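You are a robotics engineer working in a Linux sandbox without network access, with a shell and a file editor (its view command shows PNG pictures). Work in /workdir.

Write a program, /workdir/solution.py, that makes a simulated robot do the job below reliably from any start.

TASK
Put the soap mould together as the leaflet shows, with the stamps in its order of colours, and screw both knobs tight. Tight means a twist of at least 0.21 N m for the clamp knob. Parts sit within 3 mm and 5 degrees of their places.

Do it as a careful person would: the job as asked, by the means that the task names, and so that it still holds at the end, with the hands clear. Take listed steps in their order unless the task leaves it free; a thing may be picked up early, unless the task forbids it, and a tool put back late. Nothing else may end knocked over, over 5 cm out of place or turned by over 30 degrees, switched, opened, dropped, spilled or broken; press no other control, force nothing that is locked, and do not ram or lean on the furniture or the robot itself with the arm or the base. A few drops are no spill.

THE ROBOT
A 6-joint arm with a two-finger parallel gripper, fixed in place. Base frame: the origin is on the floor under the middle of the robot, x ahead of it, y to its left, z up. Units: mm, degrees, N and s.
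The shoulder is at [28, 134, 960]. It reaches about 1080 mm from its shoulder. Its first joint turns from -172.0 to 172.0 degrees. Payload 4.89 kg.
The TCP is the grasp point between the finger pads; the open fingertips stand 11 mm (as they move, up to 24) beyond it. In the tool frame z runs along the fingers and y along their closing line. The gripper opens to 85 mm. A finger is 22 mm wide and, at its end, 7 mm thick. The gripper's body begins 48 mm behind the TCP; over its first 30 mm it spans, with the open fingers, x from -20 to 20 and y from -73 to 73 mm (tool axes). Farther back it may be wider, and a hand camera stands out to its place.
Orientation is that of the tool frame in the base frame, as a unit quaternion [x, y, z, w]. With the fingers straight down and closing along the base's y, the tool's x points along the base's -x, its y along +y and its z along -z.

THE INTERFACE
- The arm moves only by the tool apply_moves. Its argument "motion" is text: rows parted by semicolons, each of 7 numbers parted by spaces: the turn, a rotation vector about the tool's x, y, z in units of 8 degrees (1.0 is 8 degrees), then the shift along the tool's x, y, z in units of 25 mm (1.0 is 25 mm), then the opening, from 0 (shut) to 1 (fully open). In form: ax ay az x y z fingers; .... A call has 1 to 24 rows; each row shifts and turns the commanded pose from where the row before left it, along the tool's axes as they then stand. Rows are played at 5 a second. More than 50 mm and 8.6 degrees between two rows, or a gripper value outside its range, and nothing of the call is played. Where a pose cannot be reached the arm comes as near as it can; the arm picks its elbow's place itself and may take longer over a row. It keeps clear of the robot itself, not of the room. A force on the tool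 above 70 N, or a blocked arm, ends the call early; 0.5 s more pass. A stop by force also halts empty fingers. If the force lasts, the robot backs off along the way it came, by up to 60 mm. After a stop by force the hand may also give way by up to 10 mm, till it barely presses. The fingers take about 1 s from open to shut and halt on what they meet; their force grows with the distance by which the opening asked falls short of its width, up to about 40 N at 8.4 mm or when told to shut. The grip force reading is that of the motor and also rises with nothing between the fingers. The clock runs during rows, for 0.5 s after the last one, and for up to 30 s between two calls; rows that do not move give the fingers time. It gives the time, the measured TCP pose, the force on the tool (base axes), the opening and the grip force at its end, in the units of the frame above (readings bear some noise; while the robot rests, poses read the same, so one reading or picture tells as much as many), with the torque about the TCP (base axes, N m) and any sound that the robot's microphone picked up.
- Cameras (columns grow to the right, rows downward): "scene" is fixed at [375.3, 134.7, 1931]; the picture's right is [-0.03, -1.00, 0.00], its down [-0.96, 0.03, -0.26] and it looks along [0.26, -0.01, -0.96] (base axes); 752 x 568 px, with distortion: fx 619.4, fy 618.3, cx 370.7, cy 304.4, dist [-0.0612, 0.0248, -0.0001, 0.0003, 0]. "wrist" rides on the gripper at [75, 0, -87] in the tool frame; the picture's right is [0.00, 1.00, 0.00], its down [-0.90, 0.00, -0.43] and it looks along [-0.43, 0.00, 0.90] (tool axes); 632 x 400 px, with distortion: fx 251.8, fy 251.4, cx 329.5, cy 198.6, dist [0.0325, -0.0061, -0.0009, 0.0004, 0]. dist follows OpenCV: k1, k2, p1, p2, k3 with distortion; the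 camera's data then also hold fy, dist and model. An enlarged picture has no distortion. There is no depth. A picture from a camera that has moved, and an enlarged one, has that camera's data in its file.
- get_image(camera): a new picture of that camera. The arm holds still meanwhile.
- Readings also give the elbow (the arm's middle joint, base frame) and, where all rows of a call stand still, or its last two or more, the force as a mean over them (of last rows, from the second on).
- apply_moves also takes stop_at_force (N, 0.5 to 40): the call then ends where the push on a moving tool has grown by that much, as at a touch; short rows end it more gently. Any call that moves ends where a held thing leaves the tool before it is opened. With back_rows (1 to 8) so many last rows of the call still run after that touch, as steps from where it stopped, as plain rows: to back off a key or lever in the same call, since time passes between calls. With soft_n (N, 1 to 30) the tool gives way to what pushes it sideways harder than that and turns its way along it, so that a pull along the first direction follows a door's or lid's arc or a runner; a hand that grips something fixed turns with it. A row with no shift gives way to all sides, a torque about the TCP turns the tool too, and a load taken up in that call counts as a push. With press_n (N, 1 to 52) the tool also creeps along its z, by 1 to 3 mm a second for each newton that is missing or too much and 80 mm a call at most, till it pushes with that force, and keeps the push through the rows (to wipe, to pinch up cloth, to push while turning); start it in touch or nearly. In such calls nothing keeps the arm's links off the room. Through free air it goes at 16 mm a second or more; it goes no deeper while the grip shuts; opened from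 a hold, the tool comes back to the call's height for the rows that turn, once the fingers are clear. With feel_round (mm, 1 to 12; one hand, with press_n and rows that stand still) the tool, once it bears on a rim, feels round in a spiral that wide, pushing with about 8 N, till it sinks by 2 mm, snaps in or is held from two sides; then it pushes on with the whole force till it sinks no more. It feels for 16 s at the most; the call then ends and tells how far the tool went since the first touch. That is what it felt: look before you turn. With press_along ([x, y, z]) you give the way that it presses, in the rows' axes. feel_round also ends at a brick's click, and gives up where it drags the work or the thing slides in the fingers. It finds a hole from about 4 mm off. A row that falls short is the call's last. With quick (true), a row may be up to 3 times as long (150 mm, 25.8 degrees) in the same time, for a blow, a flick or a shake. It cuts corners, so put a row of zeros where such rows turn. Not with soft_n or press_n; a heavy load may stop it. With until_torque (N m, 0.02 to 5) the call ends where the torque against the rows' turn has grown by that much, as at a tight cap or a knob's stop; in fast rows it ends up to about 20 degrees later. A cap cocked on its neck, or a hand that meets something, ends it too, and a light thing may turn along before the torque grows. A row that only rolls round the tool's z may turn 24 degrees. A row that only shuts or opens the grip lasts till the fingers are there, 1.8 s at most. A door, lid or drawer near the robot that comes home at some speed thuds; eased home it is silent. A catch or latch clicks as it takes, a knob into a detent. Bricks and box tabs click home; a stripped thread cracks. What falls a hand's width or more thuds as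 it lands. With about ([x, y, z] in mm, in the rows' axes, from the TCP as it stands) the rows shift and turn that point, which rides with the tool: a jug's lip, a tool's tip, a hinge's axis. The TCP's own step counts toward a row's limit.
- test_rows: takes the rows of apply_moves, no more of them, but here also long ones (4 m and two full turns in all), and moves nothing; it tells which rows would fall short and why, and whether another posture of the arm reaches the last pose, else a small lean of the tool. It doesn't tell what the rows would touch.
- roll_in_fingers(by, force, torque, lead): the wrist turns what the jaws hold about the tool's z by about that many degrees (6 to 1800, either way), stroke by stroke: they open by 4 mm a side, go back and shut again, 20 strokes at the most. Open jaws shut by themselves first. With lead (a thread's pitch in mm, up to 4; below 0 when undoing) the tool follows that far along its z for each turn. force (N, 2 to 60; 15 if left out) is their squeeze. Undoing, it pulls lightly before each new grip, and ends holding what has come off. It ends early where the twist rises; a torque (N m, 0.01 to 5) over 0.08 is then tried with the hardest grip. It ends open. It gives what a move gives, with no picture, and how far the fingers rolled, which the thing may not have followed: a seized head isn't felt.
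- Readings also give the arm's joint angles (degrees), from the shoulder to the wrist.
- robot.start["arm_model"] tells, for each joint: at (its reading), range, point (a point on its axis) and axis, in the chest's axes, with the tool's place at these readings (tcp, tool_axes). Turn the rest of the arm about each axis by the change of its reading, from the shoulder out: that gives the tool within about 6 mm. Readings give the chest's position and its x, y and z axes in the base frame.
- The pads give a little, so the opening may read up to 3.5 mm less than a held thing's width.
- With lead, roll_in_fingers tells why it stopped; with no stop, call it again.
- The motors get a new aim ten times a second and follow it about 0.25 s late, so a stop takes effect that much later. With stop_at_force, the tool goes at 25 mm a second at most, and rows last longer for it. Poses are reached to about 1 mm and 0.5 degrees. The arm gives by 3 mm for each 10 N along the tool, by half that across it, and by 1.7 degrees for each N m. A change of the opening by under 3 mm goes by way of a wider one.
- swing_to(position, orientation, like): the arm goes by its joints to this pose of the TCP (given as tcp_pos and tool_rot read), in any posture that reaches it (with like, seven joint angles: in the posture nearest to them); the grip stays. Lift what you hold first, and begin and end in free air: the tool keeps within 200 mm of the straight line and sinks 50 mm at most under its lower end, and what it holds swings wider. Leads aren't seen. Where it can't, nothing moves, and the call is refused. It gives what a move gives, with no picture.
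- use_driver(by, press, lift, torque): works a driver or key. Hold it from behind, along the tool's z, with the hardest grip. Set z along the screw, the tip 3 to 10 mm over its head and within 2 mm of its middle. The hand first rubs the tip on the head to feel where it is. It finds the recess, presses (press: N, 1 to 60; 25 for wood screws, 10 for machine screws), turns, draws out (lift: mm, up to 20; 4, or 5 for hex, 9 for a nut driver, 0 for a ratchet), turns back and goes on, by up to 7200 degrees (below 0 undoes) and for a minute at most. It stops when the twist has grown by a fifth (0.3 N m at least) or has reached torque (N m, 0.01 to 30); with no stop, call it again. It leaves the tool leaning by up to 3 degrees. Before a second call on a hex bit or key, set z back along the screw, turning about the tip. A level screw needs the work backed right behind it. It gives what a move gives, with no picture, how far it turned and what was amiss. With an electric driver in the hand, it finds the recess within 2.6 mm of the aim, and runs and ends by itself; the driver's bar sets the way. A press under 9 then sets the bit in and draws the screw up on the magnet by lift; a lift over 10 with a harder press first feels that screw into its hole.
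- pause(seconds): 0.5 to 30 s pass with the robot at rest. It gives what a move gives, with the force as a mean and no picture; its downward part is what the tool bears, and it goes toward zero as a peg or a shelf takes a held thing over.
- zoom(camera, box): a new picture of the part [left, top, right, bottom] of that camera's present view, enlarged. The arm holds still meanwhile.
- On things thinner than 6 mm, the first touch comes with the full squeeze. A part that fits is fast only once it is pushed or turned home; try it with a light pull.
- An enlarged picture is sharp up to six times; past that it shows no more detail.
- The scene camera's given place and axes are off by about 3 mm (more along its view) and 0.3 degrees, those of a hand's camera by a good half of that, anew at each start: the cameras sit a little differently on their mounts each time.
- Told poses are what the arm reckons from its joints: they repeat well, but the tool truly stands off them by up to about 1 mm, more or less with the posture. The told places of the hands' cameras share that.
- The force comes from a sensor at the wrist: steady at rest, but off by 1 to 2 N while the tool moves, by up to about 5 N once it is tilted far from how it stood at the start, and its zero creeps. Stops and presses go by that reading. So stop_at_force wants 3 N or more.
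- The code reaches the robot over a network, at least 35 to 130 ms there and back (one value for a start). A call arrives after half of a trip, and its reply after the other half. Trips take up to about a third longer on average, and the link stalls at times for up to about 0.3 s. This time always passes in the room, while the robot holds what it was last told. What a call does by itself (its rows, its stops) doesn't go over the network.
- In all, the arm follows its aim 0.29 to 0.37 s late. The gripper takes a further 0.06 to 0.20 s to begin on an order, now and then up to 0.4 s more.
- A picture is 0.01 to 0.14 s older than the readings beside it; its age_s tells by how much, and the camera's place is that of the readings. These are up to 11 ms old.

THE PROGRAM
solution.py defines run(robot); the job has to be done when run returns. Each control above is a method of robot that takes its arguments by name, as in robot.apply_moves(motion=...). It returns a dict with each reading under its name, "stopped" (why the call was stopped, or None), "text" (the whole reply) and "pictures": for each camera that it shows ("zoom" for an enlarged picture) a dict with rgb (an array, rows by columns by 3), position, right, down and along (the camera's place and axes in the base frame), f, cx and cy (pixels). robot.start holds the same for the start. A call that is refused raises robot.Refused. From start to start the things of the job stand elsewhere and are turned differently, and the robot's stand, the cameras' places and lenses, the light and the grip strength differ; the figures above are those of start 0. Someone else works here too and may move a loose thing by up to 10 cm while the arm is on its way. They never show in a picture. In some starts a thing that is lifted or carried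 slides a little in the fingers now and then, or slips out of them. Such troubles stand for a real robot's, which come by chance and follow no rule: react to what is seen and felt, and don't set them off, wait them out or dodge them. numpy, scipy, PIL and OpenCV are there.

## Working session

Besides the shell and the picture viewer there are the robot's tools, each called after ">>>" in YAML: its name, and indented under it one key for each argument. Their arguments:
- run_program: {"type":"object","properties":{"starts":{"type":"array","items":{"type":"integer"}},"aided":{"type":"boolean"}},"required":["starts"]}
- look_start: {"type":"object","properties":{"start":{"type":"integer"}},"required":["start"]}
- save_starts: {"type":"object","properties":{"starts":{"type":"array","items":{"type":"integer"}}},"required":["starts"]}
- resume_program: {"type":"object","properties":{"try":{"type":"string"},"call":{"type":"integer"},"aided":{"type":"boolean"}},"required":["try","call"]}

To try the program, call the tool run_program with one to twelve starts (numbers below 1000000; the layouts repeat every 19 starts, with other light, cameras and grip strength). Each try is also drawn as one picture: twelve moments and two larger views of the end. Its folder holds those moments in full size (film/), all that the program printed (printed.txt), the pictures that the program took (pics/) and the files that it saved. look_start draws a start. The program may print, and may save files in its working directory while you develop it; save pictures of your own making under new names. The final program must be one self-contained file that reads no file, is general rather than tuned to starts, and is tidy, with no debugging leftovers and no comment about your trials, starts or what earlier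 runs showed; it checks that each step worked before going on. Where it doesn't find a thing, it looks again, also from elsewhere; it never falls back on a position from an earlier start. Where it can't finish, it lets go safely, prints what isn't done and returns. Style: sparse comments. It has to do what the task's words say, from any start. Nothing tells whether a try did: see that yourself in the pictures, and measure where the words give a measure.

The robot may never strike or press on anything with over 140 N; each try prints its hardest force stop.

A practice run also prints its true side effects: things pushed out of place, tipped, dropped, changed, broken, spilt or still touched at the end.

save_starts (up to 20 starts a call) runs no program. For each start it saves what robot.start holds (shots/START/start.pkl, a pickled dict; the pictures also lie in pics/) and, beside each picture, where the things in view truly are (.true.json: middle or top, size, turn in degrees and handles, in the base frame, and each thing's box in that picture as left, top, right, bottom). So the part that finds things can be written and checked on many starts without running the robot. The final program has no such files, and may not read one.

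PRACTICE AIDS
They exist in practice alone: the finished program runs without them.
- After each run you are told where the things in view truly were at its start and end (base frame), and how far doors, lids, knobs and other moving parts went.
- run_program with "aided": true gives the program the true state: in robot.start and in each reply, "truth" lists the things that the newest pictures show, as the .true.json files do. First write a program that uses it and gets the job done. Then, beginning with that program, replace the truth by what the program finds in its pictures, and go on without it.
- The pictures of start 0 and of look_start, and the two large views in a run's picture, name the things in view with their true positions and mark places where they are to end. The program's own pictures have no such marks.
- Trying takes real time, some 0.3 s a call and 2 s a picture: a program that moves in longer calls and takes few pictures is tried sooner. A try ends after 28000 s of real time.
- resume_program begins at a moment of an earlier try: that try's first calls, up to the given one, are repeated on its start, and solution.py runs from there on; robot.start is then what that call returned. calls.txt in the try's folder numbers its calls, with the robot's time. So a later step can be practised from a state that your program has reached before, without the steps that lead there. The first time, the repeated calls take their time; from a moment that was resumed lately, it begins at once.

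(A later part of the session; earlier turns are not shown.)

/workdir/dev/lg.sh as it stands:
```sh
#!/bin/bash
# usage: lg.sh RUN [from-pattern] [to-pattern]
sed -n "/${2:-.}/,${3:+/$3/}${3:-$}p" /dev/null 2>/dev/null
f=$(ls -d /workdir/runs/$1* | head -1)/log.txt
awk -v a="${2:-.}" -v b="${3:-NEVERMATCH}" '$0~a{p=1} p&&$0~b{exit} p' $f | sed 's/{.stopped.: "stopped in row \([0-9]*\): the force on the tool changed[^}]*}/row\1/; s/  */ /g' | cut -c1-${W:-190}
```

View /workdir/v/s.png

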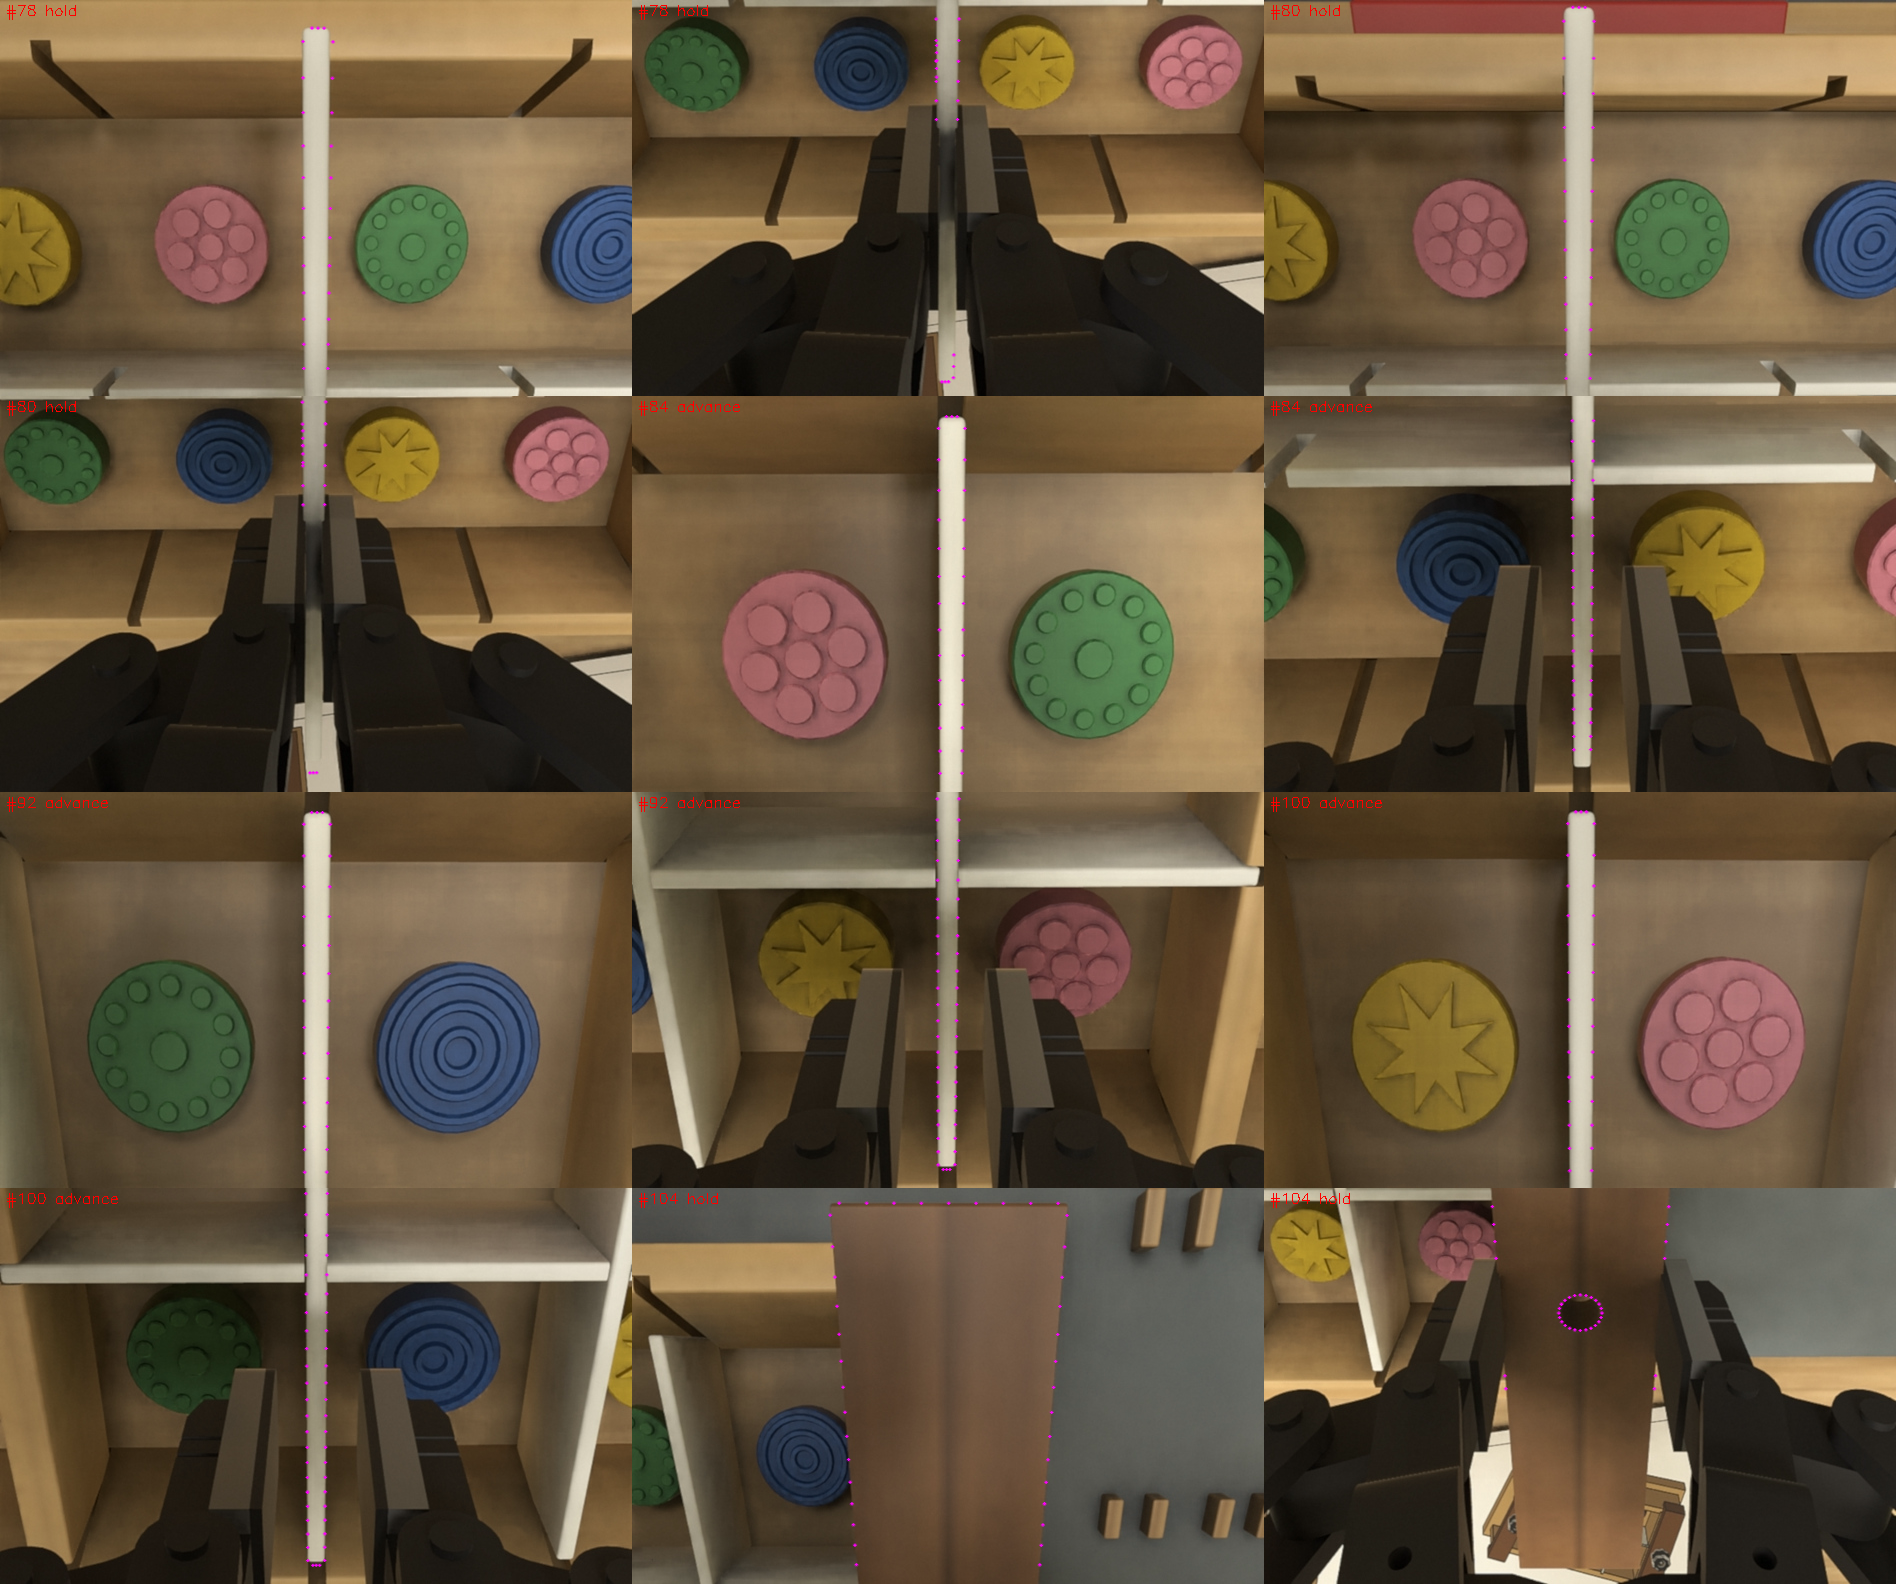

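```bash
cd /workdir; cat > dev/pushes.py <<'E'
import sys,re,glob
for f in sorted(glob.glob('/workdir/runs/%s*/log.txt'%sys.argv[1])):
    out=[]; place=None; last=0; stops=[]
    for l in open(f):
        w=l.split()
        if len(w)<3 or not w[0].isdigit(): continue
        if w[2]=='PLACE': place=w[3]
        if w[2].startswith('hold#') or w[2]=='tip': last=int(w[0]); stops=[]
        if w[2]=='apply_moves' and 'force on the tool' in l: stops.append(float(w[-1]))
        if w[2]=='push':
            v=[float(x) for x in re.findall(r'-?\d+\.\d*',l[l.index('['):])]
            n=int(w[0])-last
            out.append('%s:%.1f/%d%s'%(place,v[2],round(v[5]),'' if not stops else str(stops)))
    print(f.split('/')[-2][4:],' '.join(o for o in out if int(o.split(':')[0])>=int(sys.argv[2]) and int(o.split(':')[0])<=int(sys.argv[3])))
E
./py dev/pushes.py 022 8 17 | cut -c1-420
```

```text
start59 8:0.6/6 9:0.7/5 10:0.3/4 11:25.9/2[842.2, 842.3, 841.7] 11:18.3/2[842.2, 842.0, 842.1] 11:17.9/2[842.4, 842.5, 841.7] 11:0.6/7 12:0.6/5 13:3.1/10 13:1.1/8 14:0.4/4 15:0.7/5[815.2] 16:1.0/6 17:1.1/1[832.1]
start60 8:0.9/5 9:0.9/6 10:0.4/5 11:-0.7/3 12:1.0/5 13:1.2/6 14:0.3/5 15:0.0/6 16:0.5/7 17:1.0/7
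start61 8:0.6/6 9:0.4/5 10:0.5/6 11:0.4/7 12:0.5/6 13:0.8/7 14:-0.3/3 15:0.6/4 16:0.7/6 17:0.3/6
start62 8:0.4/6
start63 8:0.8/7 9:0.3/8 10:0.6/7 11:0.1/6[821.2] 12:0.6/6 13:2.9/11[824.4] 13:2.6/11[824.3, 817.7] 13:1.8/9[823.7] 14:2.0/8[837.6, 824.2] 14:1.1/8[828.8] 15:2.3/11[823.8, 817.3] 15:0.7/5[821.2] 16:3.7/2[841.4, 841.3, 835.7] 16:3.6/13[836.2] 16:3.1/13[835.9] 16:4.1/15[836.0, 836.0, 836.0] 16:3.4/12[835.9] 16:3.5/12[835.9] 16:4.0/12[836.4] 16:3.4/13[836.3] 16:3.3/12[836.2] 16:0.3/6 17:0.5/7
start69 8:0.3/5 9:0.4/8 10:0.7/8 11:-0.4/4 12:0.4/7 13:0.2/7 14:0.2/7 15:0.4/7 16:1.3/8 17:0.1/7
start70 8:0.7/6 9:0.7/7 10:0.3/6 11:0.4/6 12:0.7/5 13:0.3/5 14:1.2/7 14:0.4/4 15:0.3/5 16:0.7/6 17:0.9/8
start71 8:0.5/6 9:0.3/7 10:-0.0/4 11:-0.3/4 12:0.6/4 13:0.1/4 14:0.0/3 15:-0.4/4 16:0.2/4 17:0.0/5
start72 8:0.5/5 9:0.5/5 10:0.4/3 11:-0.1/4 12:0.7/6 13:0.4/4 14:0.2/5 15:-0.0/4 16:0.4/6 17:0.8/6
start73 8:0.7/4 9:0.9/7 10:0.5/6 11:0.2/4 12:0.6/5 13:-0.1/4 14:-0.1/6 15:0.6/5 16:0.5/5 17:0.3/7
start74 8:0.7/7 9:0.5/7 10:0.3/4 11:0.2/6 12:0.8/7 13:0.1/5 14:0.5/4 15:0.4/7 16:0.5/6 17:0.7/6
start75 8:1.0/6 9:0.5/4 10:0.3/3[815.3] 11:0.3/4 12:0.6/4 13:0.3/3 14:0.9/5 15:0.5/6 16:4.3/14[836.4] 16:3.4/11[836.0] 16:3.4/10[836.1] 16:3.9/11[836.0] 16:3.6/11[835.7] 16:3.6/11[835.9] 16:4.3/14[835.9] 16:4.2/13[835.7] 16:3.5/11[835.7] 16:4.0/13[835.6, 835.6] 16:3.6/11[835.7] 16:-0.1/4 17:1.2/7
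```

```bash
cd /workdir; W=130 dev/lg.sh 022_start59 "PLACE 11" "PLACE 12" | grep -v "row[0-9]" | head -32;  W=130 dev/lg.sh 022_start75 "PLACE 12" "TROUBLE" | egrep "advance|tip|push|PLACE|hold"; W=130 dev/lg.sh 022_start75 "PLACE 16" | grep -v "row[0-9]" | tail -42 | head -24
```

```text
 347 507.1 PLACE 11 mould end
 351 512.9 inspect#56 mould end [-60.2 259.1 2.2 0.6 0.1 -0.1] [-0.1 0.1 -0. ] 0.98
 351 512.9 plan final c1.3 play 14 tool [-33.2 258.8 30.6 179.4 -0.1 179.9] -> [ 27. -123. 48.4 180. -0. 180. ]
 354 516.8 pick#57 [ 0.2 0.2 0. -0. 0.1 0.1] 0.95
 365 530.6 hold#58 [-0.3 0.5 -0. 0.1 -0.4 0.1] 0.92 w 10.1 
 368 534.9 hold#59 [ 1.5 -0. 1. 0. -0.2 0.2] 0.83 w 10.1 
 372 541.5 hold#60 [-0.5 -0. 1. 0.1 0. -0. ] 0.86 w 10.1 
 372 541.5 tip True F [-0.9 2. 7.7] M [-0.01, -0.27, 0.08]
 377 555.4 push False [-1.1 0. 25.9] F [0.3 0.1 1.8] w 10.1
 381 559.1 hold#61 [-0.4 -0. 8. 0. 0. 0.4] 0.78 w 10.1 SLID
 385 565.6 hold#62 [ 0. -0. 0.1 0. -0. -0.1] 0.75 w 10.1 
 385 565.6 tip True F [ 0.4 -0.2 0.2] M [0.03, 0.07, -0.01]
 390 579.9 push False [ 0.5 0.3 18.3] F [0.2 0.7 1.8] w 10.1
 394 583.9 hold#63 [-0. -0. 0. 0. 0. 0.1] 0.73 w 10.1 
 398 590.5 hold#64 [ 0.3 -0. -0.7 0. -0. -0.2] 0.77 w 10.1 
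 398 590.5 tip True F [ 0.7 -0.1 0. ] M [0.01, 0.09, 0.02]
 403 604.6 push False [-0.7 0.2 17.9] F [0.9 0.3 1.6] w 10.1
 404 606.5 TROUBLE the mould end does not go in
 409 614.2 hold#65 [-0. -0.1 0. -0. 0. -0.1] 0.77 w 10.1 
 419 631.3 inspect#66 mould end [ 10.1 -546.6 -6.7 -0.6 0. 90.3] [ 3.4 -0.6 2.6] 0.97
 419 631.3 plan final c2.4 play 14 tool [ 9.5 -501.6 21.7 -179.4 -0. -89.7] -> [ 45. -123. 48.4 180. -0. 180. ]
 422 636.4 pick#67 [-0.1 -0.1 0. 0. 0. 0.1] 0.87
 433 650.1 hold#68 [-0.1 0.3 0. 0.1 -0. -0.2] 0.93 w 10.1 
 436 655.2 hold#69 [-0.1 -0. -0. 0. -0.2 0.1] 0.93 w 10.1 
 440 661.8 hold#70 [-0. 0.1 0.2 0. -0. -0. ] 0.93 w 10.1 
 440 661.8 tip True F [0.2 0.2 0.1] M [0.01, 0.0, 0.0]
 441 665.9 push True [0. 0.1 0.6] F [-0.9 0.2 7. ] w 10.1
 445 669.1 advance#71 [ 0.2 0. 0.1 -0. -0.4 -0. ] 0.93
 374 519.2 PLACE 12 long divider
 394 543.0 hold#64 [ 0.2 -0.1 -0.2 0.8 0.2 0.1] 0.96 w 3.9 
 397 548.2 hold#65 [-0. 0.1 -0.1 -0.2 0. -0.1] 0.96 w 3.9 
 401 554.8 hold#66 [ 0. -0.1 -0.1 0.2 0. 0. ] 0.96 w 3.9 
 401 554.8 tip True F [-0.2 -0.3 -0.5] M [0.06, -0.04, 0.0]
 402 558.1 push True [0.4 0.5 0.6] F [-1.1 -1.2 3.7] w 3.9
 406 561.2 advance#67 [-0.3 0.4 0.2 -0.1 0.1 -0. ] 0.97
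 406 561.2 PLACE 13 short divider
 424 584.6 hold#70 [-0.1 -0.1 0. 0.6 -0.2 0.2] 0.93 w 3.9 
 427 588.8 hold#71 [ 0. 0.1 -0. 0.3 -0. -0.2] 0.86 w 3.9 
 431 595.4 hold#72 [-0.1 0. -0.1 -0.1 0. 0. ] 0.87 w 3.9 
 431 595.4 tip True F [-0.2 -1.4 -0.7] M [0.13, -0.07, 0.04]
 432 598.8 push True [0.3 0.3 0.3] F [-1. 0.3 2.7] w 3.9
 436 601.9 advance#73 [-0. 0.4 0.3 -0.2 0.1 0.1] 0.92
 436 601.9 PLACE 14 short divider
 455 624.9 hold#76 [-0. -0.1 -0.6 0.6 -0.4 0.2] 0.93 w 3.9 
 458 628.9 hold#77 [-0.2 -0.1 -0.8 0.3 0.1 -0.1] 0.87 w 3.9 
 462 635.5 hold#78 [ 0.1 -0. 0.5 0. 0.2 -0.2] 0.93 w 3.9 
 462 635.5 tip True F [ 0.3 -0.7 0. ] M [-0.02, -0.04, 0.08]
 463 638.8 push True [-0.5 0.1 0.9] F [ 1.3 -0.4 4.8] w 3.9
 467 642.1 advance#79 [-0.2 0.4 0.4 -0.2 0.4 0.1] 0.93
 467 642.1 PLACE 15 short divider
 483 660.7 hold#82 [-0.3 -0.1 -0.1 0.7 0.1 0.1] 0.93 w 3.9 
 486 665.3 hold#83 [-0. 0.1 -0. 0.2 -0. -0.2] 0.93 w 3.9 
 490 672.0 hold#84 [-0. -0.1 0. 0. 0. -0. ] 0.93 w 3.9 
 490 672.0 tip True F [-0.7 -0.3 -0.1] M [-0.02, -0.15, 0.03]
 491 675.3 push True [0.7 0.1 0.5] F [-1.7 -0.1 5.9] w 3.9
 495 678.6 advance#85 [ 0. 0.6 -0. -0.4 -0.2 -0. ] 0.92
 495 678.6 PLACE 16 clamp bar
 514 702.0 hold#88 [ 0.1 0. -0.3 0. -0.3 -0. ] 0.90 w 35.9 
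 517 706.9 hold#89 [ 0. 0.1 0.1 0.1 -0.1 -0. ] 0.93 w 35.9 
 526 728.0 push False [ 1. -0.1 4.3] F [-2.7 -3.2 13.5] w 35.9
 530 731.5 hold#90 [-0.4 0.1 0.8 0.1 -0.3 0. ] 0.90 w 35.9 
 539 752.3 push False [ 0.9 -0.4 3.4] F [-2.6 -3.3 11.2] w 35.9
 543 755.8 hold#91 [-0.4 -0.1 0.1 0. -0.4 0.2] 0.94 w 35.9 
 549 772.0 push False [ 1. -0.1 3.4] F [-0.7 -0.8 10.5] w 35.9
 712 1038.9 hold#110 [-0. -0. -0.2 -0. -0.1 -0. ] 0.94 w 35.9 
 721 1060.1 push False [ 0.7 -0.1 4. ] F [-1.3 -2.5 13. ] w 35.9
 725 1063.6 hold#111 [-0.4 0.1 0.4 0.1 -0.2 -0.1] 0.85 w 35.9 
 734 1084.5 push False [ 1.2 -0.3 3.6] F [-2.1 -3. 11.2] w 35.9
 738 1088.0 hold#112 [ 0. 0. 0.2 0.1 -0.1 -0. ] 0.83 w 35.9 
 743 1097.4 push True [ 0.1 0.1 -0.1] F [0. 0.1 4.1] w 35.9
 747 1100.7 advance#113 [-0.3 -0. 1.5 0.2 0.3 -0.4] 0.93
 747 1100.7 PLACE 17 clamp bar
 753 1108.3 inspect#114 clamp bar [ -50.2 -519.6 -16.3 -0.5 0. -0.5] [-0.2 -0.2 -0.3] 0.97
 753 1108.3 plan final c0.1 play 14 tool [ -50.2 -519.4 7.2 -179.5 -0. 179.5] -> [ 0.1 -139. 65.7 -180. -0.1 180. ]
 756 1111.0 pick#115 [-0.1 -0.1 -0. 0. -0. -0.2] 0.13
 756 1111.0 TROUBLE a clamp bar is not where it was
 764 1119.0 inspect#116 clamp bar [ -49.6 -517.8 -17.2 0. -0.1 -0.2] [ 0.5 1.8 -0.9] 0.13
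 764 1119.0 TROUBLE a clamp bar is not where it was
 780 1127.2 stock#117 clamp bar [-125.6 -534. -15.9 0.1 0.2 -179.6] 0.98
 780 1127.2 stock#118 clamp bar [-125.3 -522.4 -9.9 -89.8 0.2 -179.6] 0.54
 780 1127.2 stock#119 clamp bar [-124.7 -533.8 4.8 179.1 -0.2 -179.7] 0.52
 780 1127.2 stock#120 clamp bar [-124.9 -543. 3.2 -92.1 2.6 1.2] 0.47
 786 1137.5 inspect#121 clamp bar [-125.4 -533.8 -16. 0.2 -0.2 -179.7] [-0.1 -0.2 -0.1] 0.96
 786 1137.5 plan final c0.1 play 14 tool [-125.3 -533.7 7.5 -179.8 -0.2 -179.7] -> [ 0.1 -139. 65.7 -180. -0.1 180. ]
 789 1140.2 pick#122 [-0.1 0.1 -0.2 -0. 0.1 -0. ] 0.95
 800 1154.1 hold#123 [ 0.1 0. 0.1 -0.1 -0.2 -0.1] 0.93 w 35.9 
 803 1158.2 hold#124 [-0. 0.1 1.7 -0. -0.4 0.1] 0.93 w 35.9 
 808 1167.4 push True [ 0.4 -0. 1.2] F [-1.7 1.6 6.8] w 35.9
```

```bash
cd /workdir; ls; wc -l src/*
```

```text
dev
pics
py
runs
shots
solution.py
src
start0
v
  156 src/a_geometry.py
  171 src/b_kit.py
  145 src/c_arm.py
  248 src/d_vision.py
  124 src/e_bench.py
  301 src/f_find.py
  202 src/g_plan.py
  396 src/h_job.py
 1743 total
```

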